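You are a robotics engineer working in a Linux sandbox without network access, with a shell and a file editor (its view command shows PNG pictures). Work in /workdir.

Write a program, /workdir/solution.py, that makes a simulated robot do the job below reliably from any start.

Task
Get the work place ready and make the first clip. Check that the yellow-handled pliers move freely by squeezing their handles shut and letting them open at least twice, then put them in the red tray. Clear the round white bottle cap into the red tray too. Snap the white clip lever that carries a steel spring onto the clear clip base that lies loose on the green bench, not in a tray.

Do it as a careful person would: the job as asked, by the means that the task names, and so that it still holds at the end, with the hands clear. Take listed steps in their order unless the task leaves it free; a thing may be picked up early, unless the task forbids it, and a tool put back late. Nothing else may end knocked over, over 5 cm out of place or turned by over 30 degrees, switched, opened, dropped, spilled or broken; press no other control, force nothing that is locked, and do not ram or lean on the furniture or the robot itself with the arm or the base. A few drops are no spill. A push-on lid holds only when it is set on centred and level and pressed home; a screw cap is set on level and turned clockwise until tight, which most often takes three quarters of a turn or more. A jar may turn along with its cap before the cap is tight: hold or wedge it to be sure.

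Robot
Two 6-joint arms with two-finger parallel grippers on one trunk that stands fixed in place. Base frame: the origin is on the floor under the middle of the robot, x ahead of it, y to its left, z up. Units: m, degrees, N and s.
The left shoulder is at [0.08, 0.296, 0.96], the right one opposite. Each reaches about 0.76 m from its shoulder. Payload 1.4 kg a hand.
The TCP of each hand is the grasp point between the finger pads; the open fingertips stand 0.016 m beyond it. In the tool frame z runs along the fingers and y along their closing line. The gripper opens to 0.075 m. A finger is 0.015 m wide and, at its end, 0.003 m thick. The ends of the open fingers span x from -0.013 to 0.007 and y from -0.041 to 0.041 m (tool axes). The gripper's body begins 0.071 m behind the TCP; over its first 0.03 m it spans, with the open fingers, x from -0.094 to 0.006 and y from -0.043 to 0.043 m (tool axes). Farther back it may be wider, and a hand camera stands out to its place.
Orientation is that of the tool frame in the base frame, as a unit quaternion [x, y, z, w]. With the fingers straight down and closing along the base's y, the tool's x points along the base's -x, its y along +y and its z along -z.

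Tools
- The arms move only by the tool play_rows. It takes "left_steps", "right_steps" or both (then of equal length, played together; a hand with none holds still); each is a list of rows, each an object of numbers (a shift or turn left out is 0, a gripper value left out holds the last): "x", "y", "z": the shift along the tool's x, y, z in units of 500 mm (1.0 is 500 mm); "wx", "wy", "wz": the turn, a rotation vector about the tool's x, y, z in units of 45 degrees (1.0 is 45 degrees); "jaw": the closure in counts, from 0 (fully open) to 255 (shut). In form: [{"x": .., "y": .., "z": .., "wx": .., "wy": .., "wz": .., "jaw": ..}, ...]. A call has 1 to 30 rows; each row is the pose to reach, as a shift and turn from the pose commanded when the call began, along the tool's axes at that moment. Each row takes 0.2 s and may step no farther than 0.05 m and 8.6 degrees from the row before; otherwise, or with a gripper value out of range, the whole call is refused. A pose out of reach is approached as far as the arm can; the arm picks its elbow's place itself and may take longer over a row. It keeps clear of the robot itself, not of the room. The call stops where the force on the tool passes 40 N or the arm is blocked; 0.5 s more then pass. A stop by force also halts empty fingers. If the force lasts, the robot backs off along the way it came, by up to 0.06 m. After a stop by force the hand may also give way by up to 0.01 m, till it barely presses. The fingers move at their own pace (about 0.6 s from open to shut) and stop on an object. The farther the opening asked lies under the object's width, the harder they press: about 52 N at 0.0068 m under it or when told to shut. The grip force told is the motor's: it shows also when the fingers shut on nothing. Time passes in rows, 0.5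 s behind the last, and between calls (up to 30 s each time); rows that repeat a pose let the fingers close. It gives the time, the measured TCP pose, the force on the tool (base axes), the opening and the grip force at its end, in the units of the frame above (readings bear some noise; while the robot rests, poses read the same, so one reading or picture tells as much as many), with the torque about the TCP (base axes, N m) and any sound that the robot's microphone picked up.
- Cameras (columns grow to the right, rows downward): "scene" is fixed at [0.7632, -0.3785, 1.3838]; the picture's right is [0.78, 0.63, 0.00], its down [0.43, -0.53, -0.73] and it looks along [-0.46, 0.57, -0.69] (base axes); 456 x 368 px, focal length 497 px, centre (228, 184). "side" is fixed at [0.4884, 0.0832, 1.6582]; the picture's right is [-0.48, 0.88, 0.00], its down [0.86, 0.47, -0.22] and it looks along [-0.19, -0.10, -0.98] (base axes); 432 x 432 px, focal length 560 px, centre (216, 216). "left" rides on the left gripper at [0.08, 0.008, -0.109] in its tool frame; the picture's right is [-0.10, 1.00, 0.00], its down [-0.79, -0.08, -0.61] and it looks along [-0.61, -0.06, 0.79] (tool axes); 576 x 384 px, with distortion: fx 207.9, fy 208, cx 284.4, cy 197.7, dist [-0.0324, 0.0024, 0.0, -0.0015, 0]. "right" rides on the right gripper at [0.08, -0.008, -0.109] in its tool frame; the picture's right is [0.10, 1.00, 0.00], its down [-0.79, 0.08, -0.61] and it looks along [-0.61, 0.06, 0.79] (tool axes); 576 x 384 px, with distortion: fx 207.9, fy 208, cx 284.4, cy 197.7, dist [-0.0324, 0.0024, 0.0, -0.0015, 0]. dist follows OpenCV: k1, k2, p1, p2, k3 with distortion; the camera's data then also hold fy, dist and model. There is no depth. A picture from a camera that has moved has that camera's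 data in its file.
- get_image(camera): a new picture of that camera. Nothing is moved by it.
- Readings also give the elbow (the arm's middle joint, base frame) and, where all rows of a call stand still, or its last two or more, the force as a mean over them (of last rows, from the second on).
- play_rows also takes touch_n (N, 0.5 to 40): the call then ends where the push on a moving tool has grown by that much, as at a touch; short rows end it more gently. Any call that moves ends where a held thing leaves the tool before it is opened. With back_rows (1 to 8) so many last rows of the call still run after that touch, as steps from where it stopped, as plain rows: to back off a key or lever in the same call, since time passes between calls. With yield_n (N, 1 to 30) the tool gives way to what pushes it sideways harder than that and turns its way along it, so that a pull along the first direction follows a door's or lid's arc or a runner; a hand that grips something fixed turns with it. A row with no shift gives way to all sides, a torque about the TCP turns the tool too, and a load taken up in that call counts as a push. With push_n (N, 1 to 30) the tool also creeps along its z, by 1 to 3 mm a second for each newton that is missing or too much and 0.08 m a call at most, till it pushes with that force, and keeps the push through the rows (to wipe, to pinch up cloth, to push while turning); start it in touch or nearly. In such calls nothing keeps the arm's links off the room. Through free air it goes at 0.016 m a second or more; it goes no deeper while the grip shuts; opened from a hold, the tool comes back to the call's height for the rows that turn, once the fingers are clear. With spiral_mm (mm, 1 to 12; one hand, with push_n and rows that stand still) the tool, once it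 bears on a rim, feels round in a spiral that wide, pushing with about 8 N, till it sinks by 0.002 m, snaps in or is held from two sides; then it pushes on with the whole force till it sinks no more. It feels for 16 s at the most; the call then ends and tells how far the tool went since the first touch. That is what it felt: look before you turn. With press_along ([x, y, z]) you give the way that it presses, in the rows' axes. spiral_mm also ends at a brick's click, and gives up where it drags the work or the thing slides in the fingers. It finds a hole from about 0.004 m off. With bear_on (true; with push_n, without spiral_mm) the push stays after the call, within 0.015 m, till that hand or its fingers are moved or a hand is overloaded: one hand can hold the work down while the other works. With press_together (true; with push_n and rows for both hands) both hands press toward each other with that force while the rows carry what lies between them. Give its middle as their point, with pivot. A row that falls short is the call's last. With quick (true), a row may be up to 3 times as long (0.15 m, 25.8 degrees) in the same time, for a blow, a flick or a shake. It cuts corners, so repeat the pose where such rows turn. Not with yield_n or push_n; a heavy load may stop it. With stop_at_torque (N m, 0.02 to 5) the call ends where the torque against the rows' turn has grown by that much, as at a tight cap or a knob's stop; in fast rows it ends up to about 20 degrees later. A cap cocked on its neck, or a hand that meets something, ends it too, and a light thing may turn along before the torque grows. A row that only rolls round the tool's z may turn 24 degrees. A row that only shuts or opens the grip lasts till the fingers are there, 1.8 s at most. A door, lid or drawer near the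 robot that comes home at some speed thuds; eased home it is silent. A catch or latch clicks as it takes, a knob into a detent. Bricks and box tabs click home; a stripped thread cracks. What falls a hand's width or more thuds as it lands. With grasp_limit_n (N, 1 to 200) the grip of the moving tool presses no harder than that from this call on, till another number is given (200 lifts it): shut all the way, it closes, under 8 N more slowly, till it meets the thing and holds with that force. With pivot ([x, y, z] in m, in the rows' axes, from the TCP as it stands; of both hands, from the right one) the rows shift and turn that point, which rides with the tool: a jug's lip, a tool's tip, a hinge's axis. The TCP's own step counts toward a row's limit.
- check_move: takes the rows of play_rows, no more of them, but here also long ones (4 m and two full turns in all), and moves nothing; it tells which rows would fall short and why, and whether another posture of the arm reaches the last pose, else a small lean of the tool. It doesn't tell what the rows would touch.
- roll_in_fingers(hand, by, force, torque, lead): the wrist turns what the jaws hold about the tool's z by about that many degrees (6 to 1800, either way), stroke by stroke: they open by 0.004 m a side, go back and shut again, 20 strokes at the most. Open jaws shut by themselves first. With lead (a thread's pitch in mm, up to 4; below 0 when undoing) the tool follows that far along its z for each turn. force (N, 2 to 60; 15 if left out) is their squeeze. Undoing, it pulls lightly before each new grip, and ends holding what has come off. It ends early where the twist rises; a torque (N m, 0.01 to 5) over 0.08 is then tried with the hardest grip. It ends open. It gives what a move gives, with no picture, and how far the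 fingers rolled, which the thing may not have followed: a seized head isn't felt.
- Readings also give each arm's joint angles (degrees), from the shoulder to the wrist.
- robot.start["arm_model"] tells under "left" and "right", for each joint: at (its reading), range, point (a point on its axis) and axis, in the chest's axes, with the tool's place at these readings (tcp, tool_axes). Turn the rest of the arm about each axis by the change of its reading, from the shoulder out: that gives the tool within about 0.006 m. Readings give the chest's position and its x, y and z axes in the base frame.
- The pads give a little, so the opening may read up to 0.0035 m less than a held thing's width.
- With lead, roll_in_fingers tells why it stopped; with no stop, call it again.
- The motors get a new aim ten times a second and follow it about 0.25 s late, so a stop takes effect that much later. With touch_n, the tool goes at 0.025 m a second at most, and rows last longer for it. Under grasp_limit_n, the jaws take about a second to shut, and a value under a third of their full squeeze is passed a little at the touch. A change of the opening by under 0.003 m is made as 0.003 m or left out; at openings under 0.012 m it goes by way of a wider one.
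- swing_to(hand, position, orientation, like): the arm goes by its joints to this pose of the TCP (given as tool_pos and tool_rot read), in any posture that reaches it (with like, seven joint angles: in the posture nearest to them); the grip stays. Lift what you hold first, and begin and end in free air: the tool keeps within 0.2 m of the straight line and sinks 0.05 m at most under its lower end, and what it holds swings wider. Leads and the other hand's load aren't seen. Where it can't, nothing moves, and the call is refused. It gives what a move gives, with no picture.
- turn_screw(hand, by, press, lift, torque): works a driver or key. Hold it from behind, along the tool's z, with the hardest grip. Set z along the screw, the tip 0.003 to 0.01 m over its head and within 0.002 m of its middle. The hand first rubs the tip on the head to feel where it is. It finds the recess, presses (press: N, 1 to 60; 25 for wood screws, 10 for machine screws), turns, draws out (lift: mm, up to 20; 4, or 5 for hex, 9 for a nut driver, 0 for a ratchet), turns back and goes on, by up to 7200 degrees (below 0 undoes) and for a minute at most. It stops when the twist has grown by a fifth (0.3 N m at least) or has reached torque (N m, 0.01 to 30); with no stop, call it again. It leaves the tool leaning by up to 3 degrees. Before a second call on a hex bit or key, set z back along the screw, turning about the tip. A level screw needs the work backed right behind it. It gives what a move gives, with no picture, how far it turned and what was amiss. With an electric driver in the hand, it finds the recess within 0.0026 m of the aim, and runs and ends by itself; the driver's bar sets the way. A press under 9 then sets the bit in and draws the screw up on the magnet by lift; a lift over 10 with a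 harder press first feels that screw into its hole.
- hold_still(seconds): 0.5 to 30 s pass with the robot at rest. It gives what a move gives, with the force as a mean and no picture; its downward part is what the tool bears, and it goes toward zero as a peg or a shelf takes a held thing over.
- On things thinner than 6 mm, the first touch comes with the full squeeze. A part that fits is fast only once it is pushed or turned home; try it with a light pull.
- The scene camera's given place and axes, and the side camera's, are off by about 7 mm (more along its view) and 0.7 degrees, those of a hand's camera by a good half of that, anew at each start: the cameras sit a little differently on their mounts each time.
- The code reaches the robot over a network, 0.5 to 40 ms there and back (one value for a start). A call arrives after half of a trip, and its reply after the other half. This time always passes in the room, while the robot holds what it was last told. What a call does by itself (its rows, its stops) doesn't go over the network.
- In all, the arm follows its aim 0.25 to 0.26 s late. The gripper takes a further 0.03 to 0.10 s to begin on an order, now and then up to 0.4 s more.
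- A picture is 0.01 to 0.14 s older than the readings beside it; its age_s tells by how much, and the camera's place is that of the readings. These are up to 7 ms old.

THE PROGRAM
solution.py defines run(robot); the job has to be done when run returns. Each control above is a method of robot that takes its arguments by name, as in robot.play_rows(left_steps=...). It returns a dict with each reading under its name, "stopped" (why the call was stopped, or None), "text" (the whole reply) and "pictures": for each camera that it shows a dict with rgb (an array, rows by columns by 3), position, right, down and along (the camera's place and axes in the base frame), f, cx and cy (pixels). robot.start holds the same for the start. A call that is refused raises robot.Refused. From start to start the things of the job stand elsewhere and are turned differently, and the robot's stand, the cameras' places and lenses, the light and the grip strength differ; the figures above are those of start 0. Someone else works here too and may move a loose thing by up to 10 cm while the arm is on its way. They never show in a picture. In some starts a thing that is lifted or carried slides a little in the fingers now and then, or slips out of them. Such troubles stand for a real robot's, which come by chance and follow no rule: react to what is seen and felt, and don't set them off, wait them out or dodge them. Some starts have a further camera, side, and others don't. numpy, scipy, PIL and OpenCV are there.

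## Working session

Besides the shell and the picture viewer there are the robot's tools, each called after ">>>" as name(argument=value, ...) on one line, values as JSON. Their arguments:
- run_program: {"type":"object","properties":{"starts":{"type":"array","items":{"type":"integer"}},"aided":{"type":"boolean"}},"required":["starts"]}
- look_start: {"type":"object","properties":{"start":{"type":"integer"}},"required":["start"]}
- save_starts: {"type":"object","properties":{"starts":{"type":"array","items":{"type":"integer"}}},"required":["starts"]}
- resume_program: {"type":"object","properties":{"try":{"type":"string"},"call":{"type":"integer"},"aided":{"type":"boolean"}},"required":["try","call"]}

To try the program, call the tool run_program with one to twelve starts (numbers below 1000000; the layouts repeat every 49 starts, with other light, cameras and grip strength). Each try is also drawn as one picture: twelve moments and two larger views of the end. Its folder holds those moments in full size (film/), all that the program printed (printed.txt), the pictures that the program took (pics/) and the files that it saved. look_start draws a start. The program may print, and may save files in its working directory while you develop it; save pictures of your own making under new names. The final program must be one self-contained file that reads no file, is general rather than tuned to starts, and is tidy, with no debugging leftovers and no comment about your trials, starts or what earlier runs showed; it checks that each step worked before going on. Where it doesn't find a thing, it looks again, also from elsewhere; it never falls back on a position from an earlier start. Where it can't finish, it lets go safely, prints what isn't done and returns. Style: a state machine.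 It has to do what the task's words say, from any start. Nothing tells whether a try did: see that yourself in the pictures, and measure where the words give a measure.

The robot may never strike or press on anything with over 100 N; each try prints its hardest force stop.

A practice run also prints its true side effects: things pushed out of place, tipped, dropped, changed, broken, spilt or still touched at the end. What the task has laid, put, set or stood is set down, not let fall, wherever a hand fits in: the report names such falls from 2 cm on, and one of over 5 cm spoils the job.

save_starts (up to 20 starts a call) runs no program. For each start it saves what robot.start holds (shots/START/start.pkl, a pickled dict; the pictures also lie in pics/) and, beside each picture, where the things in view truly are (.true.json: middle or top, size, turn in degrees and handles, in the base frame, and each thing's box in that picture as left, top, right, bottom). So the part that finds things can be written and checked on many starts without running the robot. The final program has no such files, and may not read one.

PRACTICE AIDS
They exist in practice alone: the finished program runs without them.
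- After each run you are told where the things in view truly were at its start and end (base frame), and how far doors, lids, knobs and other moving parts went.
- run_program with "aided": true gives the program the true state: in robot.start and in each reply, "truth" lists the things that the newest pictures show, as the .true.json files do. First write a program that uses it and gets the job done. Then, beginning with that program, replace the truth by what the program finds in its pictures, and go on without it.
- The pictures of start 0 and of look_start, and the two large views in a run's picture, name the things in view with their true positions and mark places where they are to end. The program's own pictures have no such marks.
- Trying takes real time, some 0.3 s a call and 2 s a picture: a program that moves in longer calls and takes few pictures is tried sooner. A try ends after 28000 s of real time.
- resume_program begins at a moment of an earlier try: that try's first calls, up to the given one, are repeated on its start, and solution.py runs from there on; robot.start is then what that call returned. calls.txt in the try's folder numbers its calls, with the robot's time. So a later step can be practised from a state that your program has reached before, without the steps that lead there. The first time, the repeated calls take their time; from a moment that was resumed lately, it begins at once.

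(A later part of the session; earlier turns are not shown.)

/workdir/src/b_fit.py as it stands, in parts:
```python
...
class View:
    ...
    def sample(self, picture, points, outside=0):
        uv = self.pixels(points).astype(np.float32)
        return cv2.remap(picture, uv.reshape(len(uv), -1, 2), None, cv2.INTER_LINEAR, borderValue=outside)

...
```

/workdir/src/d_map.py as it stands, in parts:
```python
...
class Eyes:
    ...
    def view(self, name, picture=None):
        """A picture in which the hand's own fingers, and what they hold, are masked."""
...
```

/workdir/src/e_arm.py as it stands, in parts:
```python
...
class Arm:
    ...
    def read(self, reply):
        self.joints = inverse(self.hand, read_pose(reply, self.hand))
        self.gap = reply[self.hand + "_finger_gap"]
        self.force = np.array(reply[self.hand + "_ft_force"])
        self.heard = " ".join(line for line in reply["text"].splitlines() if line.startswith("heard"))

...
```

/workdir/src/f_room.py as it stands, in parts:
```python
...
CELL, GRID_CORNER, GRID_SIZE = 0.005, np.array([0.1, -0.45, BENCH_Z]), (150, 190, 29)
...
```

```bash
cd /workdir; cat src/e_arm.py src/f_room.py
```

```text
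# ---------------------------------------------------------------- moving an arm

JOINT_RANGE = np.array([[-120, -80, 16, -87.5, -88, -118], [120, 118, 170, 87.5, 88, 118]])
FRICTION_LAG = np.array([0.25, 0.75, 0.45, 0.28, 0.35, 0.3])
STIFFNESS = np.radians([80, 80, 80, 10, 10, 10])
SHOULDER, FINE_JOINTS = 1, [1, 3, 4]
FINGERTIP = np.array([0.0, 0.0, TIP_Z])


class Setback(Exception):
    """A step did not work as planned."""


def hand_at(tip, facing, lean=0.0, bank=0.0):
    """Tool pose with its fingertips at `tip` and its camera toward `facing`, leant that way and banked aside."""
    rot = turn(z=facing) @ turn(y=lean) @ turn(x=180 + bank)
    return Pose(np.asarray(tip) - rot @ FINGERTIP, rot)


def lowest_corner(tool, gap):
    corners = [(x * MM, side * gap / 2, z * MM) for x, z in ((6, 17), (-5.9, 14.5)) for side in (1, -1)]
    return tool(corners)[:, 2].min()


def between(start, end, share):
    return Pose(start.pos + share * (end.pos - start.pos), turn(*share * turn_of(end.rot @ start.rot.T)) @ start.rot)


def apart(one, other):
    """Distance (m) and turn (degrees) between two poses."""
    return np.linalg.norm(one.pos - other.pos), np.linalg.norm(turn_of(one.rot @ other.rot.T))


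class Arm:
    """Moves one arm to true poses, allowing for its joints' errors and friction.

    `load` is the kind of thing in the fingers and `held` the pose of its shape in the tool's axes."""

    def __init__(self, hand, robot, estimate):
        self.hand, self.robot, self.estimate = hand, robot, estimate
        self.load, self.held = None, None
        self.read(robot.start)
        self.command = self.joints

    def read(self, reply):
        self.joints = inverse(self.hand, read_pose(reply, self.hand))
        self.gap = reply[self.hand + "_finger_gap"]
        self.force = np.array(reply[self.hand + "_ft_force"])
        self.heard = " ".join(line for line in reply["text"].splitlines() if line.startswith("heard"))

    @property
    def tool(self):
        return self.estimate.tool(self.hand, self.joints)

    def play(self, path, gap=None, **options):
        """Run through joint commands, one to a row."""
        for first in range(0, len(path), 30):
            part, origin, rows = path[first:first + 30], forward(self.hand, self.command).inv(), []
            for joints in part:
                step = origin @ forward(self.hand, joints)
                values = map(float, [*step.pos / 0.5, *turn_of(step.rot) / 45])
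                rows.append(dict(zip(("x", "y", "z", "wx", "wy", "wz"), values)))
                if gap is not None:
                    rows[-1]["jaw"] = int(round(255 * np.clip(1 - gap / FULL_GAP, 0, 1)))
            reply = self.robot.play_rows(**{self.hand + "_steps": rows}, **options)
            self.read(reply)
            trouble = reply["stopped"] or ("out of reach" in reply["text"] and "a pose was out of reach")
            self.command = self.joints if trouble else part[-1]
            if self.load and self.gap < 0.006:
                trouble = f"the {self.load.name} slipped out of the fingers"
                self.load = None
            if trouble:
                raise Setback(f"{self.hand} arm: {trouble}")

    def follow(self, waypoints, pace=0.04, **options):
        """Pass through joint readings, each joint commanded ahead by its friction."""
        path, reached, command = [], self.joints, self.command
        for joints in waypoints:
            goal = np.clip(joints + FRICTION_LAG * np.tanh((joints - reached) / 0.1), *JOINT_RANGE)
            probes = [forward(self.hand, command + (goal - command) * share) for share in np.linspace(0, 1, 9)]
            count = int(8 * np.max(np.array([apart(a, b) for a, b in zip(probes, probes[1:])]) / [pace, 7.5])) + 1
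            path += [command + (goal - command) * (row + 1) / count for row in range(count)]
            reached, command = joints, goal
        self.play(path, **options)

    def line(self, start, end, spacing=0.02):
        count = int(np.max(np.array(apart(start, end)) / [spacing, 7])) + 1
        return [self.estimate.joints_for(self.hand, between(start, end, (row + 1) / count)) for row in range(count)]

    def glide(self, tool, spacing=0.02, **options):
        self.follow(self.line(self.tool, tool, spacing), **options)

    def slopes(self, point):
        """How far (m) a point of the tool moves for one degree of each joint."""
        here = self.tool(point)
        return np.array([self.estimate.tool(self.hand, self.joints + step)(point) - here
                         for step in 0.01 * np.eye(6)]) / 0.01

    def nudge(self, shift, point=FINGERTIP):
        """Move a point of the tool a little, in one row and by the joints that do it most exactly."""
        slopes = self.slopes(point)[FINE_JOINTS]
        steps = np.linalg.solve(slopes.T, shift)
        way = np.sign(steps) * (np.abs(steps) * np.linalg.norm(slopes, axis=1) > 0.12 * MM)
        slack = 0.55 * FRICTION_LAG[FINE_JOINTS] - way * (self.command - self.joints)[FINE_JOINTS]
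        command = self.command.copy()
        command[FINE_JOINTS] += way * (np.abs(steps) + np.maximum(slack, 0))
        self.play([command])

    def settle(self, place, within, tries=12):
        """Nudge the fingertips till they are within (sideways, upward) of a place."""
        for _ in range(tries):
            miss = place - self.tool(FINGERTIP)
            if np.hypot(*miss[:2]) < within[0] and abs(miss[2]) < within[1]:
                return
            self.nudge(0.7 * miss * min(1.0, 0.008 / np.linalg.norm(miss)))

    def dip(self, depth):
        """Lower the hand (below 0: raise it) by the shoulder alone, which leaves the soft wrist as it is."""
        step = -depth / self.slopes(FINGERTIP)[SHOULDER, 2]
        command = self.command.copy()
        command[SHOULDER] = self.joints[SHOULDER] + step + np.sign(step) * FRICTION_LAG[SHOULDER]
        self.play([command])

    def press(self, force, point=FINGERTIP):
        """Bear down at a point of the tool with a force (N), by commanding each joint ahead of where it is held."""
        torques = np.degrees(self.slopes(point)) @ (-force * UP)
        goal = self.joints + torques / STIFFNESS
        self.play([self.command + (goal - self.command) * share for share in (0.35, 0.7, 1.0)])

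    def lower_onto(self, height, beyond=0.014):
        """Sink till something holds the hand up; the fingertips are expected to stop near this height."""
        start = self.tool
        for aim in np.arange(height - 0.003, height - beyond - 0.001, -0.002):
            self.follow(self.line(self.tool, start.raised(aim - start(FINGERTIP)[2]), 0.004), pace=0.008)
            if self.tool(FINGERTIP)[2] - aim > 0.003 and self.force[2] > 3.5:
                return True
        return False

    def grip(self, gap, rows=2, **options):
        self.play([self.command] * rows, gap=gap, **options)
        return self.gap

# ---------------------------------------------------------------- free space and the choice of grasps

CELL, GRID_CORNER, GRID_SIZE = 0.005, np.array([0.1, -0.45, BENCH_Z]), (150, 190, 29)
PLENTY, EASY, FEASIBLE = 20.0, 6.0, -1.0
FAR = 0.04


def hand_wires():
    """Edges of one finger with the jaws shut, and of the gripper's body and its camera, in the tool's axes."""
    sections = [(16, -5, 3), (0, -19, 7), (-14, -30, 9), (-32, -45, 19), (-50, -65, 22)]
    finger = [patch for (z0, x0, y0), (z1, x1, y1) in zip(sections, sections[1:])
              for patch in walls(1, box(x0, 6, 0, y0), z0, box(x1, 6, 0, y1), z1)]
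    body = prism(1, 1, box(-94, 6, -50, 50), -110, -71) + prism(1, 1, box(60, 100, -30, 30), -130, -92)
    return wire(Shape(finger).loops(Pose()), 6 * MM), wire(Shape(body).loops(Pose()), 12 * MM)


FINGER_WIRE, BODY_WIRE = hand_wires()


def hand_points(gap):
    finger = FINGER_WIRE + [0, gap / 2, 0]
    return np.vstack([finger, finger * [1, -1, 1], BODY_WIRE])


def nearest(tree, points):
    return min(tree.query(points, distance_upper_bound=FAR)[0].min(), FAR)


class Room:
    """What stands on the bench: all space is taken as solid until the bench has been seen through it."""

    def __init__(self, estimate):
        self.estimate = estimate
        self.points = np.float32(GRID_CORNER + CELL * np.moveaxis(np.indices(GRID_SIZE), 0, -1))
        self.free = np.zeros(GRID_SIZE, bool)
        self.solid = self.elbow_room = None

    def carve(self, view, things):
        bench = is_bench(cv2.GaussianBlur(view.rgb, (0, 0), 1.0)) & (view.hidden == 0)
        self.free |= view.sample(cv2.erode(np.uint8(bench), np.ones((3, 3), np.uint8)), self.points) > 0
        covered = np.zeros(GRID_SIZE[:2], np.uint8)
        for kind in things:
            cells = self.cells(self.estimate.place(kind)(kind.outline))[:, ::-1]
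            cv2.fillConvexPoly(covered, cv2.convexHull(np.ascontiguousarray(cells)), 1)
        self.free[..., 0] |= ndimage.binary_dilation(covered, iterations=2)

    @staticmethod
    def cells(points):
        return np.clip(np.round((points - GRID_CORNER)[:, :2] / CELL), 0, np.array(GRID_SIZE[:2]) - 1).astype(np.int32)

    def build(self):
        labels, _ = ndimage.label(ndimage.binary_opening(self.free[..., 0], iterations=2))
        bench = labels == 1 + np.argmax(np.bincount(labels.ravel(), minlength=2)[1:])
        taken = ndimage.binary_opening(np.maximum.accumulate(bench, axis=0) & ~self.free[..., 0], np.ones((3, 3)))
        self.elbow_room = CELL * ndimage.distance_transform_edt(ndimage.binary_fill_holes(bench) & ~taken)
        solid = ~self.free & ndimage.binary_dilation(taken, iterations=3)[..., None]
        self.solid = cKDTree(self.points[solid])

    def clearance(self, points, spared):
        """Distance of points from the known things, but for those spared, and from all else on the bench."""
        things = [nearest(kind.edges, self.estimate.place(kind).inv()(points))
                  for kind in self.estimate.things() if kind not in spared]
        return min(things, default=FAR), nearest(self.solid, points)

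    def spots(self, kind):
        """Poses on the bare bench at which a thing could lie with room round it."""
        here = self.estimate.place(kind)(kind.mark) if self.estimate.knows(kind) else np.array([*WORK_CENTRE, 0])
        for centre in self.points[::5, ::5, 0][self.elbow_room[::5, ::5] > 0.04]:
            if np.hypot(*(centre[:2] - WORK_CENTRE)) < 0.25:
                for yaw in range(0, 360, 30):
                    pose = on_bench(centre - turn(z=yaw) @ kind.mark, yaw)
                    points = pose(kind.edges.data[::4])
                    if (self.elbow_room[tuple(self.cells(points).T)].min() > 0.02
                            and self.clearance(points, [kind])[0] > 0.03):
                        yield np.hypot(*(centre - here)[:2]), pose


class Grasp:
    """The tool's pose in the frame of a thing, with the fingers' opening, the grip's force and the width it finds."""

    def __init__(self, tool, opening, force=0.0, widths=(0, 0), cost=0.0, least_elbow=38):
        self.tool, self.opening, self.force, self.widths = tool, opening * MM, force, np.array(widths) * MM
        self.cost, self.least_elbow = cost, least_elbow
        self.points = hand_points(self.opening)


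def grasps(along, facings, leans, banks, opening, force, widths):
    """Grasps with the fingertips down on the bench, at a place (mm) along a thing's axis."""
    found = []
    for facing in facings:
        for lean in leans:
            for bank in banks:
                tool = hand_at((along * MM, 0, 0), facing, lean, bank)
                found.append(Grasp(tool.raised(-lowest_corner(tool, opening * MM)), opening, force, widths,
                                   cost=0.08 * abs(lean - 8) + 0.4 * abs(bank)))
    return found


LEANS = (-20, -10, 0, 10, 20, 30, 38)
CARRYING = {PLIERS: grasps(-2, (0, 180), LEANS, (0, 8, -8), 28, 40, (8, 26)),
            CAP: grasps(0, range(0, 360, 30), (0, 15, 28, 38), (0,), 38, 10, (22, 31)),
            BASE: grasps(-4, (0, 180), LEANS, (0, 8, -8), 26, 12, (10, 16)),
            LEVER: grasps(-3, (0, 180), LEANS, (0,), 28, 15, (13, 20))}
SQUEEZING = grasps(45, (0, 180), LEANS, (0,), 75, 45, (35, 56))

Option = namedtuple("Option", "ease hand grasp goal", defaults=(None, None, None))


def free_choice(choices):
    return [Option(PLENTY - grasp.cost, hand, grasp) for hand in HANDS for grasp in choices]


class Planner:
    """Chooses hand, grasp and goal by their ease: the least of what the joints and the surroundings have to spare."""

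    def __init__(self, estimate, room):
        self.estimate, self.room = estimate, room

    def ease(self, kind, hand, grasp, pose, to_beat):
        tool = pose @ grasp.tool
        ease = min(joint_room(self.estimate.joints_for(hand, tool), grasp.least_elbow), PLENTY)
        if ease - grasp.cost > to_beat:
            things, others = self.room.clearance(tool(grasp.points), [kind])
            ease = min(ease, 3 * things / MM - 4, others / MM - 6, (tool(BODY_WIRE)[:, 2].min() - BENCH_Z) / MM - 8)
        return ease - grasp.cost

    def best_at(self, kind, pose, options):
        """The easiest of these options for a thing that lies at this pose."""
        best = Option(FEASIBLE)
        for option in sorted(options, key=lambda option: -option.ease):
            if option.ease <= best.ease:
                break
            ease = min(option.ease, self.ease(kind, option.hand, option.grasp, pose, best.ease))
            if ease > best.ease:
                best = option._replace(ease=ease)
        return best

    def carrying(self, kind, goals, options):
        """These options, each with its easiest goal among pairs of ease and pose."""
        goals, found = sorted(goals, key=lambda goal: -goal[0]), []
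        for option in options:
            best = Option(FEASIBLE)
            for bound, goal in goals:
                if min(bound, option.ease) <= best.ease:
                    break
                ease = min(bound, option.ease, self.ease(kind, option.hand, option.grasp, goal, best.ease))
                if ease > best.ease:
                    best = option._replace(ease=ease, goal=goal)
            found += [best] * bool(best.hand)
        return found

    def relay(self, kind, options):
        """The easiest way to carry a thing to a spot on the bench at which one of these options is easy."""
        def top(choices):
            return sorted(choices, key=lambda option: -option.ease)[:10]

        place = self.estimate.place(kind)
        picks = top(self.best_at(kind, place, [option]) for option in free_choice(CARRYING[kind]))
        options = top(options)
        goals = [(self.best_at(kind, spot, options).ease - 12 * way, spot) for way, spot in self.room.spots(kind)]
        return top(self.carrying(kind, goals, [pick for pick in picks if pick.hand]) + [Option(FEASIBLE)])[0]

    def tray_goals(self, kind):
        """Poses in the tray, in the frame of the thing as it lies on the bench, with their ease."""
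        tray, stowed = self.estimate.place(TRAY), STOWED[kind]
        if kind is PLIERS:
            poses = [Pose(rot=turn(z=end)) @ Pose((0, -side * 0.009, 0), turn(z=side * 8))
                     for end in (0, 180) for side in (1, -1)]
            return [(PLENTY, tray @ pose @ stowed.rest) for pose in poses]
        places = [tray((x, y, 0)) for x in np.linspace(-0.027, 0.027, 10) for y in np.linspace(-0.016, 0.016, 9)]
        rooms = [self.room.clearance(on_bench(place)(stowed.edges.data), [kind])[0] for place in places]
        return [(3 * rooms[at] / MM, on_bench(places[at], yaw) @ stowed.rest)
                for at in np.argsort(rooms)[-3:] for yaw in range(0, 360, 20)]
```

```bash
cd /workdir; cat src/g_clip.py src/h_job.py; cat dev/dbg.py dev/rec.py dev/mk.sh dev/show.py
```

```text
# ---------------------------------------------------------------- setting the lever on the base

SEATED = Pose((-2.8 * MM, 0, 4.0 * MM))
NOTCHES = np.array([-1.3 * MM, 0, 0])
ON_POSTS, HOVER = 3.9 * MM, 1.4 * MM
AIM = np.array([-0.5, 0.0]) * MM

LEVER_GRASP = Grasp(grasps(-9.5, [0], [18], [0], 28, 0, 0)[0].tool, 28, 35, (13, 19))
GRIP_RISE = 1.3 * MM
SEAT_GRASP = Grasp(SEATED @ LEVER.rest.inv() @ LEVER_GRASP.tool.raised(GRIP_RISE), 28, least_elbow=56)


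class Seating:
    """Brings the held lever's two notches down over the base's two posts and presses it home.

    The notches leave half a millimetre of play and the loose base is dragged along by any touch, so the lever is lined
    up by sight just over the posts and dipped; where it lands on them, it is lifted and lined up anew."""

    def __init__(self, arm, eyes):
        self.arm, self.eyes, self.estimate = arm, eyes, eyes.estimate
        self.dips = 0

    @property
    def notches(self):
        return self.arm.held(NOTCHES)

    def offset(self):
        """Where the lever's notches are from their seat, in the base's axes."""
        return (self.estimate.place(BASE) @ SEATED).inv()(self.arm.tool(self.notches)) - NOTCHES

    def over(self, behind, height):
        return (self.estimate.place(BASE) @ Pose((-behind, 0, height)) @ SEATED) @ self.arm.held.inv()

    def see_lever(self, view):
        """Measure how the lever sits in the fingers."""
        own, fingers, guess = view.from_pose(self.estimate.lens(view)), fingers_at(Pose(), view.gap), self.arm.held
        match = Match(own, fingers + [(LEVER.shape, guess)], margin=8, window=own.pixels(guess(LEVER.shape.points)))

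        def pose_at(x):
            match.blur = 0.3 + 0.25 * np.exp(x[4])
            return Pose(guess.pos + x[:3] * MM, guess.rot @ turn(z=x[3]))

        self.arm.held = pose_at(match.refine(lambda x: fingers + [(LEVER.shape, pose_at(x))], [0.2, 0.2, 0.3, 1, 0.3],
                                             [3, 1, 0.15, 6, 1], rounds=14))
        if match.quality < 0.6:
            raise Setback("the lever does not sit in the fingers as it should")

    def see_base_end(self):
        """Place the base by its round end, which shows beyond the lever."""
        view, place = self.eyes.view(self.arm.hand), self.estimate.place(BASE)
        match = Match(view, BASE.parts(place), margin=10)

        def pose_at(x):
            match.blur = 0.3 + 0.25 * np.exp(x[2])
            return place @ Pose((x[0] * MM, x[1] * MM, 0))

        pose = pose_at(match.refine(lambda x: BASE.parts(pose_at(x)), [0.2, 0.2, 0.3], [5, 5, 1], rounds=14))
        self.quality = match.quality
        self.estimate.expect(BASE, pose, 0.003)

    def stand_behind(self):
        """From behind the base both parts show whole, which gives the turn between them."""
        arm = self.arm
        arm.glide(arm.tool.raised(max(0.0, 0.011 - self.offset()[2])), spacing=0.004)
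        for _ in range(3):
            arm.glide(self.over(0.024, 0.011))
            view = self.eyes.view(arm.hand)
            self.see_lever(view)
            self.estimate.expect(BASE, self.estimate.place(BASE), 0.008)
            if not self.eyes.track(view, BASE):
                raise Setback("the base is not where it was")
            distance, angle = apart(arm.tool, self.over(0.024, 0.011))
            if distance < 0.006 and angle < 2:
                break
        arm.glide(self.over(0, 0.009), spacing=0.005)

    def line_up(self, aim, height, within):
        """Hover so that a dip would bring the notches to the aim at the height of the posts' tops."""
        slope = self.arm.slopes(self.notches)[SHOULDER] @ self.estimate.place(BASE).rot
        for _ in range(12):
            self.see_base_end()
            offset = self.offset()
            miss = aim - (offset + slope / slope[2] * (ON_POSTS - offset[2]))[:2]
            rise = ON_POSTS + height - offset[2]
            self.miss = miss
            if np.hypot(*miss) < within and abs(rise) < 0.7 * height:
                return
            shift = np.r_[miss, 0] + slope / slope[2] * rise * (abs(rise) > 0.4 * height)
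            self.arm.nudge(0.7 * self.estimate.place(BASE).rot @ shift, self.notches)

    def feel_posts(self):
        """Rest the lever's plate on the posts, to learn their height exactly."""
        arm = self.arm
        self.line_up(np.array([-3.5 * MM, 0]), 0.003, 0.001)
        for _ in range(8):
            before = self.offset()[2]
            arm.dip(0.004)
            if before - self.offset()[2] < 0.0006 and before < ON_POSTS + 0.003:
                self.estimate.update([arm.hand], lambda: self.offset()[2:] - ON_POSTS, [0.0001], gate=np.inf)
                return self.lift()
        raise Setback("the base's posts were not felt")

    def lift(self):
        for _ in range(5):
            rise = ON_POSTS + HOVER - self.offset()[2]
            if rise < 0.3 * HOVER:
                return
            self.arm.dip(-rise)

    def dips_in(self):
        """One try to get the posts into the notches; each aims a little farther round the expected place."""
        reach = 0.16 * MM * np.sqrt(self.dips)
        aim = AIM + reach * turn(z=137.5 * self.dips)[:2, 0] * [1, 0.7]
        self.dips += 1
        self.line_up(aim, HOVER, 0.25 * MM)
        for _ in range(2):
            self.arm.dip(0.004)
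        if self.offset()[2] < ON_POSTS - 1.3 * MM:
            return True
        self.lift()
        return False

    def snaps_home(self):
        for force in (5, 9, 13, 16, 19, 22):
            self.arm.press(force, self.notches)
            if "snap" in self.arm.heard:
                self.arm.press(2, self.notches)
                return True
        self.arm.press(2, self.notches)
        self.lift()
        return False

    def run(self):
        self.stand_behind()
        self.feel_posts()
        for _ in range(8):
            if any(self.dips_in() for _ in range(3)):
                if self.snaps_home():
                    return
                break
            self.stand_behind()
        raise Setback("the lever did not snap onto the base")

# ---------------------------------------------------------------- the job

PARKED = np.array([0, -10, 80, 75, 0, 0.0])
LOOKOUTS = np.array([[-32, 33, 80, 57, 0, -25.0], [-20, 33, 85, 60, 0, 70.0]])
MIRROR = {"left": np.ones(6), "right": np.array([-1, 1, 1, 1, -1, -1.0])}
LOOK_HEIGHT = 0.09


class Worker:
    """The skills: looking round, taking things and setting them down. One arm works while the other is parked."""

    def __init__(self, robot):
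        self.estimate = Estimate()
        self.arms = {hand: Arm(hand, robot, self.estimate) for hand in HANDS}
        self.eyes = Eyes(robot, self.estimate, self.arms)
        self.room = Room(self.estimate)
        self.planner = Planner(self.estimate, self.room)

    def look(self, camera, wanted=(), picture=None):
        view = self.eyes.view(camera, picture)
        seen = self.eyes.scan(view, wanted)
        self.room.carve(view, seen)
        return seen

    def rise(self, arm, height=0.14):
        arm.glide(arm.tool.raised(max(0.0, BENCH_Z + height - arm.tool(FINGERTIP)[2])))

    def park(self, arm):
        if np.abs(arm.joints - PARKED).max() > 3:
            self.rise(arm)
            arm.follow([PARKED])

    def use(self, hand):
        for other in HANDS:
            if other != hand:
                self.park(self.arms[other])
        return self.arms[hand]

    def look_round(self, hand, wanted):
        """Look from high up, from two places; yields what each look shows."""
        arm = self.use(hand)
        self.rise(arm)
        for joints in LOOKOUTS:
            arm.follow([joints * MIRROR[hand]], gap=FULL_GAP)
            yield self.look(hand, wanted())

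    def find(self, *kinds):
        """Look for one thing in any of its forms, with one camera after the other; returns the form seen."""
        for kind in kinds:
            self.estimate.forget(kind)
        for hand in HANDS:
            for seen in self.look_round(hand, lambda: kinds):
                for kind in kinds:
                    if kind in seen:
                        return kind
        self.park(self.arms["right"])
        for camera in self.eyes.fixed:
            for kind in set(kinds) & set(self.look(camera, kinds)):
                return kind
        raise Setback(f"the {kinds[0].name} is not to be seen")

    def expect_to_see(self, arm, kind, view=None):
        """A thing that ought to show to the hand's camera has to be where it was."""
        view = view or self.eyes.view(arm.hand)
        if self.eyes.in_sight(view, kind) and not self.eyes.track(view, kind):
            self.estimate.forget(kind)
            raise Setback(f"the {kind.name} is not where it was")

    def travel(self, arm, goal, **options):
        """Go to a tool pose, no higher than it takes to stay clear of everything."""
        first, last = arm.joints, self.estimate.joints_for(arm.hand, goal)
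        count = int(np.abs(last - first).max() / 6) + 2
        shares = np.linspace(0, 1, count)
        poses = [self.estimate.tool(arm.hand, first + share * (last - first)) for share in shares]
        ends = np.interp(shares, (0, 1), (arm.tool(FINGERTIP)[2], goal(FINGERTIP)[2]))
        points = hand_points(options.get("gap", arm.gap))
        if arm.load:
            points = np.vstack([points, arm.held(arm.load.shape.points)])
        for height in BENCH_Z + np.arange(0.02, 0.17, 0.01):
            route = [pose.raised(max(height, end) - pose(FINGERTIP)[2]) for pose, end in zip(poses, ends)]
            if all(min(self.room.clearance(pose(points), [])) > 0.015 for pose in route):
                break
        level = [self.estimate.joints_for(arm.hand, pose) for pose in route[1:]]
        arm.follow(arm.line(arm.tool, route[0]) + level + arm.line(route[-1], goal), pace=0.025, **options)

    def reach(self, kind, option, rise=0.5 * MM):
        """Bring the open fingers down round a thing, looking at it on the way, and leave them just off the bench."""
        arm, grasp, planned = self.use(option.hand), option.grasp, self.estimate.place(kind)

        def tool(height):
            place = self.estimate.place(kind)
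            return (place if kind.period else Pose(place.pos, planned.rot)).raised(height) @ grasp.tool

        self.travel(arm, tool(LOOK_HEIGHT), gap=FULL_GAP)
        if kind not in self.look(arm.hand):
            self.estimate.forget(kind)
            raise Setback(f"the {kind.name} is not where it was")
        for height in (0.04, 0.016):
            arm.glide(tool(height), gap=grasp.opening)
            self.expect_to_see(arm, kind)
        arm.settle(tool(0.014)(FINGERTIP), (0.001, 0.002))
        floor = tool(0)(FINGERTIP)[2]
        if not arm.lower_onto(floor) or arm.tool(FINGERTIP)[2] > floor + 0.005:
            raise Setback(f"the fingers did not get down beside the {kind.name}")
        self.estimate.update([arm.hand], lambda: arm.tool(FINGERTIP)[2:] - floor + 0.0009, [0.0004])
        arm.dip(-rise - 0.001)
        self.expect_to_see(arm, kind)
        arm.settle(tool(rise)(FINGERTIP), (0.0008, 0.0005))
        self.expect_to_see(arm, kind)
        arm.settle(tool(rise)(FINGERTIP), (0.0008, 0.0005))
        return arm

    def take(self, kind, option, **approach):
        arm, grasp = self.reach(kind, option, **approach), option.grasp
        held = arm.tool.inv() @ self.estimate.place(kind)
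        arm.grip(0, rows=5, grasp_limit_n=4)
        arm.grip(0, grasp_limit_n=grasp.force)
        self.estimate.forget(kind)
        if not grasp.widths[0] < arm.gap < grasp.widths[1]:
            raise Setback(f"the fingers missed the {kind.name}")
        arm.load, arm.held = kind, Pose(held.pos * [1, 0, 1], grasp.tool.inv().rot) @ kind.rest
        arm.glide(arm.tool.raised(0.018), spacing=0.005)
        return arm

    def release(self, arm, opening):
        arm.play([arm.joints])
        arm.load = None
        arm.grip(opening, rows=3)
        arm.glide(arm.tool.raised(0.045), spacing=0.008)

    def set_down(self, arm, goal, opening, form, landmark=None):
        """Lower the held thing till it is borne, and let go. `goal` is its pose, from the landmark if there is one."""
        def pose():
            return self.estimate.place(landmark) @ goal if landmark else goal

        def tool(height):
            return pose().raised(height) @ arm.load.rest @ arm.held.inv()

        self.travel(arm, tool(0.045))
        if landmark:
            self.look_before_setting_down(arm, landmark)
        arm.glide(tool(0.028 if landmark else 0.008))
        arm.settle(tool(0.028 if landmark else 0.008)(FINGERTIP), (0.001, 0.002))
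        arm.glide(tool(0.006), spacing=0.005)
        arm.settle(tool(0.005)(FINGERTIP), (0.0015, 0.002))
        if not arm.lower_onto(tool(0)(FINGERTIP)[2]):
            raise Setback(f"nothing bore the {form.name}")
        self.estimate.expect(form, pose(), 0.008)
        self.release(arm, opening)

    def look_before_setting_down(self, arm, landmark):
        seen = self.look(arm.hand)
        if landmark not in seen and not set(seen) & set(STOWED.values()):
            raise Setback(f"the {landmark.name} is not where it was")

    def confirm(self, arm, form):
        """Look at a thing that has just been let go."""
        self.rise(arm, LOOK_HEIGHT + 0.02)
        arm.grip(FULL_GAP)
        if form not in self.look(arm.hand):
            self.estimate.forget(form)
            raise Setback(f"the {form.name} does not lie as it was set down")

    def choose(self, kind, options):
        """The easiest option; where none is easy, the thing is first carried to a better spot."""
        best = self.planner.best_at(kind, self.estimate.place(kind), options)
        if best.ease < EASY:
            relay = self.planner.relay(kind, options)
            if relay.ease > best.ease + 2:
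                arm = self.take(kind, relay)
                self.set_down(arm, relay.goal, relay.grasp.opening, kind)
                self.confirm(arm, kind)
                best = self.planner.best_at(kind, self.estimate.place(kind), options)
        if not best.hand:
            raise Setback(f"the {kind.name} cannot be reached")
        return best

    def free_hands(self):
        """Set down on the bench what a hand still holds, open it and lift it clear."""
        for arm in self.arms.values():
            if arm.load:
                kind, grasp = arm.load, Grasp(arm.load.rest @ arm.held.inv(), arm.gap / MM + 10)
                below = arm.tool(arm.held.pos)
                goals = [(PLENTY - 50 * np.hypot(*(spot.pos - below)[:2]), spot) for _, spot in self.room.spots(kind)]
                for option in self.planner.carrying(kind, goals, [Option(PLENTY, arm.hand, grasp)]):
                    self.set_down(arm, option.goal, grasp.opening, kind)
            if arm.tool(FINGERTIP)[2] < BENCH_Z + 0.04 and not arm.load:
                self.release(arm, max(arm.gap, 0.03))


class Job(Worker):
    """The state machine. A state that meets a setback is entered again, with free hands and after a new look."""

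    STATES = {"survey": "finding the things", "check_pliers": "checking the pliers",
              "stow_pliers": "putting the pliers in the tray", "stow_cap": "putting the cap in the tray",
              "make_clip": "snapping the lever onto the base"}
    TRIES = 6

    def __init__(self, robot):
        super().__init__(robot)
        self.robot = robot

    def run(self):
        states, setbacks, undone = list(self.STATES), Counter(), []
        while states:
            state = states[0]
            try:
                self.free_hands()
                getattr(self, state)()
                states.pop(0)
            except (Setback, self.robot.Refused) as setback:
                print(f"Setback in {self.STATES[state]}: {setback}")
                setbacks[state] += 1
                if setbacks[state] == self.TRIES:
                    undone.append(self.STATES[states.pop(0)])
        self.withdraw()
        print("Not done: " + "; ".join(undone) if undone else "The job is done.")

    def withdraw(self):
        for step in (self.free_hands, self.free_hands, *(lambda a=arm: self.park(a) for arm in self.arms.values())):
            try:
                step()
            except (Setback, self.robot.Refused) as setback:
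                print(f"Setback in withdrawing: {setback}")

    def need(self, *kinds):
        for kind in kinds:
            if not self.estimate.knows(kind):
                self.find(kind)

    def survey(self):
        def missing():
            return [kind for kind in KINDS if not self.estimate.knows(kind)]

        for camera in self.eyes.fixed[::-1]:
            self.look(camera, missing())
        for hand in HANDS:
            list(self.look_round(hand, missing))
        self.room.build()

    def check_pliers(self):
        self.need(PLIERS)
        option = self.choose(PLIERS, free_choice(SQUEEZING))
        arm, (least, most) = self.reach(PLIERS, option, rise=1 * MM), option.grasp.widths
        for _ in range(3):
            shut = arm.grip(0, rows=7, grasp_limit_n=option.grasp.force)
            arm.grip(FULL_GAP, rows=4)
            if not least < shut < most:
                raise Setback("the pliers' handles did not shut")
        self.release(arm, FULL_GAP)
        self.estimate.expect(PLIERS, self.estimate.place(PLIERS), 0.008)
        self.confirm(arm, PLIERS)

    def stow(self, kind):
        stowed = STOWED[kind]
        if not self.estimate.knows(kind) and self.find(kind, stowed) is stowed:
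            return
        self.need(TRAY)
        options = self.planner.carrying(kind, self.planner.tray_goals(kind), free_choice(CARRYING[kind]))
        option = self.choose(kind, options)
        goal = self.estimate.place(TRAY).inv() @ option.goal
        arm = self.take(kind, option)
        self.set_down(arm, goal, option.grasp.opening, stowed, landmark=TRAY)
        self.confirm(arm, stowed)

    def stow_pliers(self):
        self.stow(PLIERS)

    def stow_cap(self):
        self.stow(CAP)

    def make_clip(self):
        self.need(LEVER, BASE)
        option = self.choose(LEVER, free_choice([LEVER_GRASP]))
        self.choose(BASE, [Option(PLENTY, option.hand, SEAT_GRASP)])
        arm = self.take(LEVER, option, rise=GRIP_RISE)
        seating = Seating(arm, self.eyes)
        self.travel(arm, seating.over(0.024, 0.02))
        seating.run()
        self.release(arm, option.grasp.opening)


def run(robot):
    Job(robot).run()

import time as _time
def _wrap(cls,name,after):
    old=getattr(cls,name)
    def new(self,*a,**k):
        t=_time.process_time(); r=old(self,*a,**k); after(self,r,_time.process_time()-t,*a,**k); return r
    setattr(cls,name,new)
RB=[None]
def P(*a): print('[%d]'%(len(RB[0].log)-1),*a)
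def _tp(n):
    try: return RB[0].tp(n)
    except KeyError: return np.zeros(3),0,0
def _opt(o):
    if not o.hand: return 'none'
    r=o.grasp.tool.rot; return '%s ease %.1f face %.0f lean %.0f bank %.0f'%(o.hand,o.ease,heading(r[:,0]),np.degrees(np.arcsin(-r[2,0])),np.degrees(np.arcsin(r[2,1])))+(' goal %s %.0f'%((o.goal.pos[:2]*1000).round(),o.goal.yaw) if o.goal else '')
def _err(E,k):
    p,y,t=_tp(k.name); e=E.place(k); c=e({'pliers':[.0165,0,0]}.get(k.name,[0,0,0]))*1000
    return '%s %s %.0f'%(k.name,(c-p)[:2].round(),wrap(e.yaw-y) if k.period==360 else 0)
_wrap(Job,'survey',lambda s,r,t:P('survey %.0fs'%t,[_err(s.estimate,k) for k in s.estimate.things()]))
_wrap(Planner,'relay',lambda s,r,t,k,o:P('relay %.1fs'%t,k.name,_opt(r)))
_wrap(Worker,'choose',lambda s,r,t,k,o:P('choose',k.name,_opt(r)))
_wrap(Worker,'find',lambda s,r,t,*k:P('found',_err(s.estimate,r),r in KINDS))
_wrap(Worker,'reach',lambda s,r,t,k,o,rise=.0005:P('reached',k.name,'miss',((s.estimate.place(k)@o.grasp.tool).raised(rise).pos-r.tool.pos)*-1000 if k.period else '','q',r.joints.round()))
_wrap(Worker,'take',lambda s,r,t,k,o,**kw:P('took',k.name,'gap %.1f'%(r.gap*1000),'held',r.held.pos*1000))
_wrap(Worker,'confirm',lambda s,r,t,a,k:P('confirmed',_err(s.estimate,k),'true z,tilt',_tp(k.name)[0][2],_tp(k.name)[2]))
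def _tr():
    (a,ya,ta),(b,yb,tb)=_tp('lever'),_tp('base'); return 'T %s %d %d|%d'%(((a-b)@turn(z=yb)+[2.8,0,-1]).round(),wrap(ya-yb),ta,tb)
_wrap(Seating,'stand_behind',lambda s,r,t:P('behind gap %.1f'%(s.arm.gap*1000),'held',s.arm.held.pos*1000,'q',s.arm.joints.round(),_tr()))
_wrap(Seating,'line_up',lambda s,r,t,aim,h,w:P('  lined aim',aim*1000,'land',(aim-s.miss)*1000,'z %.1f q %.2f'%(s.offset()[2]*1000,s.quality)))
_lift=Seating.lift
def _l(s):
    s.see_base_end(); P('  down',s.offset()*1000,'Fz',s.arm.force[2],_tr()); _lift(s)
Seating.lift=_l
_wrap(Seating,'dips_in',lambda s,r,t:r and P('  IN after',s.dips,s.offset()*1000))
_press=Arm.press
def _p(a,f,pt=FINGERTIP):
    _press(a,f,pt); P('    press',f,'z %.1f'%((a.tool(pt)[2]-.754)*1000),'Fz',a.force[2],'gap %.1f'%(a.gap*1000),a.heard)
Arm.press=_p
def run(robot):
    RB[0]=rb=Rec(robot)
    try:
        if globals().get('ONLY'): Job.STATES={k:v for k,v in Job.STATES.items() if k in ONLY}
        Job(rb).run()
    finally: rb.save()

import pickle, time
np.set_printoptions(precision=2,suppress=True,linewidth=200)
class Rec:
    """records all calls"""
    def __init__(s,robot):
        s.r=robot; s.start=robot.start; s.Refused=robot.Refused; s.log=[('start',{},robot.start)]; s.truth={}; s.note(robot.start)
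    def note(s,r):
        for t in r.get('truth',[]): s.truth[t['name']]=t
    def __getattr__(s,n):
        def f(**k):
            r=getattr(s.r,n)(**k); s.log.append((n,k,r)); s.note(r)
            snd=[l for l in r.get('text','').split('\n') if 'sound' in l.lower() or 'microph' in l.lower() or 'out of reach' in l]
            if r.get('stopped') or snd: print('   [call %d]'%(len(s.log)-1),r.get('stopped'),snd)
            return r
        return f
    def save(s): pickle.dump(s.log,open('log.pkl','wb'))
    def tp(s,n):
        t=s.truth[{'tray':'red reject tray','pliers':'long-nose pliers','cap':'white bottle cap','base':'clear clip base','lever':'sprung white clip lever'}[n]]
        return np.array(t['centre'])*1000,t['yaw'],t['tilt']
def chatty(E):
    old=E.take_sighting
    def ts(s):
        r=s.measure_of(E.camera(s.view),E.place(s.kind))-s.measure; ok=old(s)
        print('      %s:%s[%.1f %.1f %.1f %.1f%%|%.2f]%s'%(s.view.name,s.kind.name,r[0],r[1],wrap(r[2]) if s.kind.period else 0,r[3]*100,s.likeness,'' if ok else ' REJ')); return ok
    E.take_sighting=ts
def command_at(folder,call,h):
    L=pickle.load(open(f'/workdir/runs/{folder}/log.pkl','rb')); cmd=read_pose(L[0][2],h)
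    for n,k,r in L[1:call+1]:
        if n=='play_rows' and h+'_steps' in k:
            s=k[h+'_steps'][-1]; cmd=cmd@Pose(np.array([s['x'],s['y'],s['z']])*.5,turn(s['wx']*45,s['wy']*45,s['wz']*45))
            if r['stopped'] or 'push_n' in k: cmd=read_pose(r,h)
    return inverse(h,cmd)
def dump_state(rb,E,arms,eyes,tag,**more):
    slots={(getattr(a,'name',a),b):v for (a,b),v in E.slots.items()}
    pickle.dump(dict(slots=slots,x=E.x,cov=E.cov,arms={h:(a.command,a.reply) for h,a in arms.items()},mounts={h:(m.pos,m.rot) for h,m in eyes.mounts.items()},fixed=eyes.fixed,last=eyes.last_joints,more={k:((v.pos,v.rot) if isinstance(v,Pose) else v) for k,v in more.items()}),open('state_%s.pkl'%tag,'wb'))
    print('STATE',tag,'call',len(rb.log)-1)
def load_state(rb,path):
    S=pickle.load(open('/workdir/runs/'+path,'rb')); E=Estimate(); K={k.name:k for k in KINDS}
    E.slots={(K.get(a,a),b):v for (a,b),v in S['slots'].items()}; E.x,E.cov=S['x'],S['cov']; arms={}
    for h,(c,r) in S['arms'].items():
        a=Arm.__new__(Arm); a.hand,a.robot,a.estimate=h,rb,E; a.read(r); a.command=c; arms[h]=a
    eyes=Eyes.__new__(Eyes); eyes.robot,eyes.estimate,eyes.arms=rb,E,arms; eyes.fixed=S['fixed']; eyes.last_joints=S['last']; eyes.mounts={h:Pose(*m) for h,m in S['mounts'].items()}
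    return E,arms,eyes,{k:(Pose(*v) if isinstance(v,tuple) else v) for k,v in S['more'].items()}
cd /workdir; cat src/[a-z]_*.py dev/rec.py "$@" > solution.py
import sys,pickle,cv2,numpy as np
# usage: show.py run idx... ; env CROP=x0,x1,y0,y1 K=zoom
import os
L=pickle.load(open(f'/workdir/runs/{sys.argv[1]}/log.pkl','rb'))
P=[(i,k['camera'],r['pictures'][k['camera']]['rgb']) for i,(n,k,r) in enumerate(L) if n=='get_image']
print([(j,i,c) for j,(i,c,_) in enumerate(P)])
x0,x1,y0,y1=[int(a) for a in os.environ.get('CROP','0,576,0,384').split(',')]; K=float(os.environ.get('K',1)); N=int(os.environ.get('N',3))
ims=[]
for a in sys.argv[2:]:
    i,c,im=P[int(a)]; im=cv2.copyMakeBorder(im,0,500,0,600,0)[y0:y1,x0:x1]
    im=cv2.resize(im,None,fx=K,fy=K,interpolation=cv2.INTER_CUBIC); cv2.putText(im,f'{a}:{i}',(3,16),0,.6,(255,255,0),2); ims.append(im)
N=min(N,len(ims))
while len(ims)%N: ims.append(ims[0]*0)
cv2.imwrite('/workdir/dev/a.png',np.vstack([np.hstack(ims[i:i+N]) for i in range(0,len(ims),N)])[...,::-1])
```

```bash
cd /workdir; sed -i 's/grasps(-9.5, \[0\], \[18\]/grasps(-6.0, [0], [18]/' src/g_clip.py; sh dev/mk.sh dev/dbg.py; python3 -c "import solution"
```

```text
(no output)
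```

>>> run_program(starts=[3], aided=true)

```text
start 3: the program crashed; ended at 0 s after 1 calls; force stops 0; side effects: none; picture: runs/034_start3/film.png
truly, at the start (base frame, m): pliers handle middle [0.347, 0.143, 0.755], turned to -0.0 degrees (shut 0.0, open 18.0); long-nose pliers middle [0.325, 0.157, 0.755], turned -109.0 degrees; reject tray top [0.491, -0.026, 0.754], turned -140.0 degrees; white bottle cap middle [0.576, -0.099, 0.755], turned -50.0 degrees; clear clip base middle [0.419, 0.057, 0.753], turned 157.0 degrees; sprung white clip lever middle [0.416, 0.161, 0.754], turned -135.0 degrees; red reject tray middle [0.491, -0.026, 0.764], turned -140.0 degrees; press lever middle [0.277, 0.531, 0.911], turned to -0.0 degrees (shut 0.0, open 42.0); small blue basket middle [0.548, 0.371, 0.801], turned 151.0 degrees; clip thumb lever middle [0.601, 0.073, 0.758], turned to -0.0 degrees (shut 0.0, open 8.0); spring press middle [0.281, 0.536, 0.789], turned 135.0 degrees; clip thumb lever middle [0.638, 0.107, 0.758], turned to -0.0 degrees (shut 0.0, open 8.0); finished spring clip middle [0.636, 0.105, 0.757], turned -132.0 degrees
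truly, at the end (base frame, m): pliers handle middle [0.347, 0.143, 0.755], turned to -0.0 degrees (shut 0.0, open 18.0); long-nose pliers middle [0.325, 0.157, 0.755], turned -109.0 degrees; reject tray top [0.491, -0.026, 0.754], turned -140.0 degrees; white bottle cap middle [0.576, -0.099, 0.755], turned -50.0 degrees; clear clip base middle [0.419, 0.057, 0.753], turned 157.0 degrees; sprung white clip lever middle [0.416, 0.161, 0.754], turned -135.0 degrees; red reject tray middle [0.491, -0.026, 0.764], turned -140.0 degrees; press lever middle [0.277, 0.531, 0.911], turned to -0.0 degrees (shut 0.0, open 42.0); small blue basket middle [0.548, 0.371, 0.801], turned 151.0 degrees; clip thumb lever middle [0.601, 0.073, 0.758], turned to -0.0 degrees (shut 0.0, open 8.0); spring press middle [0.281, 0.536, 0.789], turned 135.0 degrees; clip thumb lever middle [0.638, 0.107, 0.758], turned to -0.0 degrees (shut 0.0, open 8.0); finished spring clip middle [0.636, 0.105, 0.757], turned -132.0 degrees
truly, parts that move: pliers handle turns from 0 (shut) to 18 (open) degrees: -0 at the start, -0 to -0 on the way, -0 at the end; press lever turns from 0 (shut) to 42 (open) degrees: -0 at the start, -0 to -0 on the way, -0 at the end; clip thumb lever turns from 0 (shut) to 8 (open) degrees: -0 at the start, -0 to -0 on the way, -0 at the end; clip thumb lever turns from 0 (shut) to 8 (open) degrees: -0 at the start, -0 to -0 on the way, -0 at the end
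Traceback (most recent call last):
  File "solution.py", line 1548, in run
    Job(rb).run()
    ~~~~~~~~~~~^^
  File "solution.py", line 1386, in run
    getattr(self, state)()
    ~~~~~~~~~~~~~~~~~~~~^^
  File "solution.py", line 1511, in new
    t=_time.process_time(); r=old(self,*a,**k); after(self,r,_time.process_time()-t,*a,**k); return r
                              ~~~^^^^^^^^^^^^^
  File "solution.py", line 1413, in survey
    self.look(camera, missing())
    ~~~~~~~~~^^^^^^^^^^^^^^^^^^^
  File "solution.py", line 1199, in look
    self.room.carve(view, seen)
    ~~~~~~~~~~~~~~~^^^^^^^^^^^^
  File "solution.py", line 900, in carve
    self.free |= view.sample(cv2.erode(np.uint8(bench), np.ones((3, 3), np.uint8)), self.points) > 0
ValueError: operands could not be broadcast together with shapes (150,190,29) (150,5510) (150,190,29)
```

```bash
cd /workdir; python3 - <<'E'
import re
s=open('src/f_room.py').read()
s=s.replace("""        self.free |= view.sample(cv2.erode(np.uint8(bench), np.ones((3, 3), np.uint8)), self.points) > 0
""","""        seen = view.sample(cv2.erode(np.uint8(bench), np.ones((3, 3), np.uint8)), self.points)
        self.free |= seen.reshape(GRID_SIZE) > 0
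""")
open('src/f_room.py','w').write(s)
E
sh dev/mk.sh dev/dbg.py; cat dev/load.py
```

```text
import pickle,sys,time,json,glob
for f in sorted(glob.glob('/workdir/src/[a-z]_*.py')): exec(compile(open(f).read(),f,'exec'))
np.set_printoptions(precision=2,suppress=True,linewidth=200)
TN={'tray':'red reject tray','pliers':'long-nose pliers','cap':'white bottle cap','base':'clear clip base','lever':'sprung white clip lever'}
def true_poses(things):
    T={t['name']:t for t in things}; P={}
    for k,n in TN.items():
        if n in T: P[k]=on_bench(T[n]['centre'],T[n]['yaw'])
    if 'reject tray' in T and 'tray' not in P: P['tray']=on_bench(T['reject tray']['top'],T['reject tray']['yaw'])
    if 'pliers handle' in T and 'pliers' in P: P['pliers']=on_bench(T['pliers handle']['pivot'],T['long-nose pliers']['yaw']-3)
    return P
def shot_things(i,cams=('scene','side','left','right')):
    return sum([json.load(open(f'/workdir/shots/{i}/pics/000_{c}.true.json'))['things'] for c in cams],[])
def shot(i): return pickle.load(open(f'/workdir/shots/{i}/start.pkl','rb'))
def plot(series,title='',size=(420,300)):
    im=np.full((size[1],size[0],3),255,np.uint8); A=np.concatenate([np.ravel(s) for s in series]); lo,hi=A.min(),A.max()
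    for s,c in zip(series,[(0,0,0),(255,0,0),(0,0,255),(0,160,0),(200,0,200)]):
        P=np.c_[np.linspace(8,size[0]-8,len(s)),size[1]-8-(np.array(s)-lo)/(hi-lo+1e-9)*(size[1]-30)].round().astype(np.int32)
        cv2.polylines(im,[P],False,c,1,cv2.LINE_AA); [cv2.circle(im,tuple(p),2,c,-1) for p in P]
    cv2.putText(im,'%s [%.2f..%.2f]'%(title,lo,hi),(3,14),0,.45,(0,0,0),1); return im
def sheet(ims,N=3,name='a'):
    while len(ims)%N: ims.append(ims[0]*0)
    cv2.imwrite(f'/workdir/dev/{name}.png',np.vstack([np.hstack(ims[i:i+N]) for i in range(0,len(ims),N)]))
```

>>> run_program(starts=[3], aided=true)

```text
start 3: the program ran to its end; ended at 342 s after 281 calls; force stops 0; side effects: none; picture: runs/035_start3/film.png
truly, at the start (base frame, m): pliers handle middle [0.347, 0.143, 0.755], turned to -0.0 degrees (shut 0.0, open 18.0); long-nose pliers middle [0.325, 0.157, 0.755], turned -109.0 degrees; reject tray top [0.491, -0.026, 0.754], turned -140.0 degrees; white bottle cap middle [0.576, -0.099, 0.755], turned -50.0 degrees; clear clip base middle [0.419, 0.057, 0.753], turned 157.0 degrees; sprung white clip lever middle [0.416, 0.161, 0.754], turned -135.0 degrees; red reject tray middle [0.491, -0.026, 0.764], turned -140.0 degrees; press lever middle [0.277, 0.531, 0.911], turned to -0.0 degrees (shut 0.0, open 42.0); small blue basket middle [0.548, 0.371, 0.801], turned 151.0 degrees; clip thumb lever middle [0.601, 0.073, 0.758], turned to -0.0 degrees (shut 0.0, open 8.0); spring press middle [0.281, 0.536, 0.789], turned 135.0 degrees; clip thumb lever middle [0.638, 0.107, 0.758], turned to -0.0 degrees (shut 0.0, open 8.0); finished spring clip middle [0.636, 0.105, 0.757], turned -132.0 degrees
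truly, at the end (base frame, m): pliers handle middle [0.323, -0.014, 0.755], turned to -0.0 degrees (shut 0.0, open 18.0); long-nose pliers middle [0.34, 0.005, 0.755], turned 152.0 degrees; reject tray top [0.491, -0.026, 0.754], turned -140.0 degrees; white bottle cap middle [0.503, -0.018, 0.759], turned -11.0 degrees; clear clip base middle [0.419, 0.056, 0.753], turned 158.0 degrees; press lever middle [0.277, 0.531, 0.911], turned to -0.0 degrees (shut 0.0, open 42.0); small blue basket middle [0.548, 0.371, 0.801], turned 151.0 degrees; spring press middle [0.281, 0.536, 0.789], turned 135.0 degrees
truly, parts that move: pliers handle turns from 0 (shut) to 18 (open) degrees: -0 at the start, -0 to 18.5 on the way, -0 at the end; press lever turns from 0 (shut) to 42 (open) degrees: -0 at the start, -0 to -0 on the way, -0 at the end; clip thumb lever turns from 0 (shut) to 8 (open) degrees: -0 at the start, -0 to -0 on the way, -0 at the end; clip thumb lever turns from 0 (shut) to 8 (open) degrees: -0 at the start, -0 to -0 on the way, -0 at the end; clip thumb lever turns from 0 (shut) to 8 (open) degrees: -0 at the start, -0 to -0 on the way, -0 at the end; clip thumb lever turns from 0 (shut) to 8 (open) degrees: -0 at the start, -0 to -0 on the way, -0 at the end; clip thumb lever turns from 0 (shut) to 8 (open) degrees: -0 at the start, -0 to -0 on the way, -0 at the end; clip thumb lever turns from 0 (shut) to 8 (open) degrees: -0 at the start, -0 to -0 on the way, -0 at the end
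 2.] 1']
[16] choose pliers left ease 19.8 face 180 lean 10 bank 0
[34] reached pliers miss [0.53 0.06 0.07] q [-35.  25. 126.  24. -13. -70.]
[46] confirmed pliers [ 7. -3.] -2 true z,tilt 755.0 0
[46] choose pliers right ease 15.6 face 0 lean 38 bank 0 goal [484. -16.] -131
Setback in putting the pliers in the tray: the pliers is not where it was
[63] found pliers [9. 6.] -6 True
[63] choose pliers right ease 15.3 face 0 lean 38 bank 0 goal [484. -16.] -131
[82] reached pliers miss [-0.39  0.63 -0.03] q [59. 45. 97. 12. 26. 40.]
[85] took pliers gap 16.0 held [ 5.2   0.   18.23]
Setback in putting the pliers in the tray: the tray is not where it was
[99] choose pliers right ease 15.4 face 0 lean 38 bank 0 goal [484. -16.] -131
Setback in putting the pliers in the tray: the pliers is not where it was
[120] found pliers [-10. -10.] -4 True
[120] choose pliers right ease 14.7 face 0 lean 38 bank 0 goal [485. -16.] -131
Setback in putting the pliers in the tray: the pliers is not where it was
[137] found pliers [ -9. -10.] -4 True
[137] choose pliers right ease 14.4 face 0 lean 38 bank 0 goal [486. -16.] -131
Setback in putting the pliers in the tray: the pliers is not where it was
[154] found pliers [ -8. -10.] -4 True
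[154] choose pliers right ease 14.2 face 0 lean 38 bank 0 goal [486. -17.] -131
Setback in putting the pliers in the tray: the pliers is not where it was
[172] choose cap right ease 17.6 face 180 lean 38 bank 0 goal [499. -17.] 40
[191] reached cap miss  q [ 24.  54.  80.  13. -14. -18.]
[194] took cap gap 27.6 held [ 2.87  0.   19.89]
[210] confirmed cap [-1.  3.] 0 true z,tilt 759.0 0
[210] choose lever left ease 6.9 face 0 lean 18 bank 0
[210] choose base left ease 11.2 face 0 lean 5 bank 0
[226] reached lever miss [-0.36  0.1  -0.36] q [-21.  33. 112.  25.  13.  72.]
[229] took lever gap 16.0 held [ 5.72  0.   14.4 ]
[234] behind gap 16.0 held [ 5.83 -0.01 14.27] q [-33.  50.  79.  44.  -2.  18.] T [2. 2. 7.] 2 1|0
[239]   lined aim [-3.5  0. ] land [-2.69 -0.38] z 7.6 q 0.96
[243]   down [-4.77 -0.01  3.87] Fz 3.3 T [-5.  0.  4.] 2 1|1
[268]   lined aim [-0.5  0. ] land [-0.94  0.19] z 5.1 q 0.96
[270]   IN after 1 [ 1.2  -0.89  1.35]
[271]     press 5 z 0.6 Fz 5.8 gap 16.0 
[272]     press 9 z -0.3 Fz 8.3 gap 16.0 
[273]     press 13 z -1.2 Fz 13.1 gap 16.0 
[274]     press 16 z -1.8 Fz 14.6 gap 16.0 
[275]     press 19 z -3.5 Fz 18.3 gap 16.0 heard: snap
[276]     press 2 z 0.0 Fz 2.7 gap 16.0 
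Not done: putting the pliers in the tray
```

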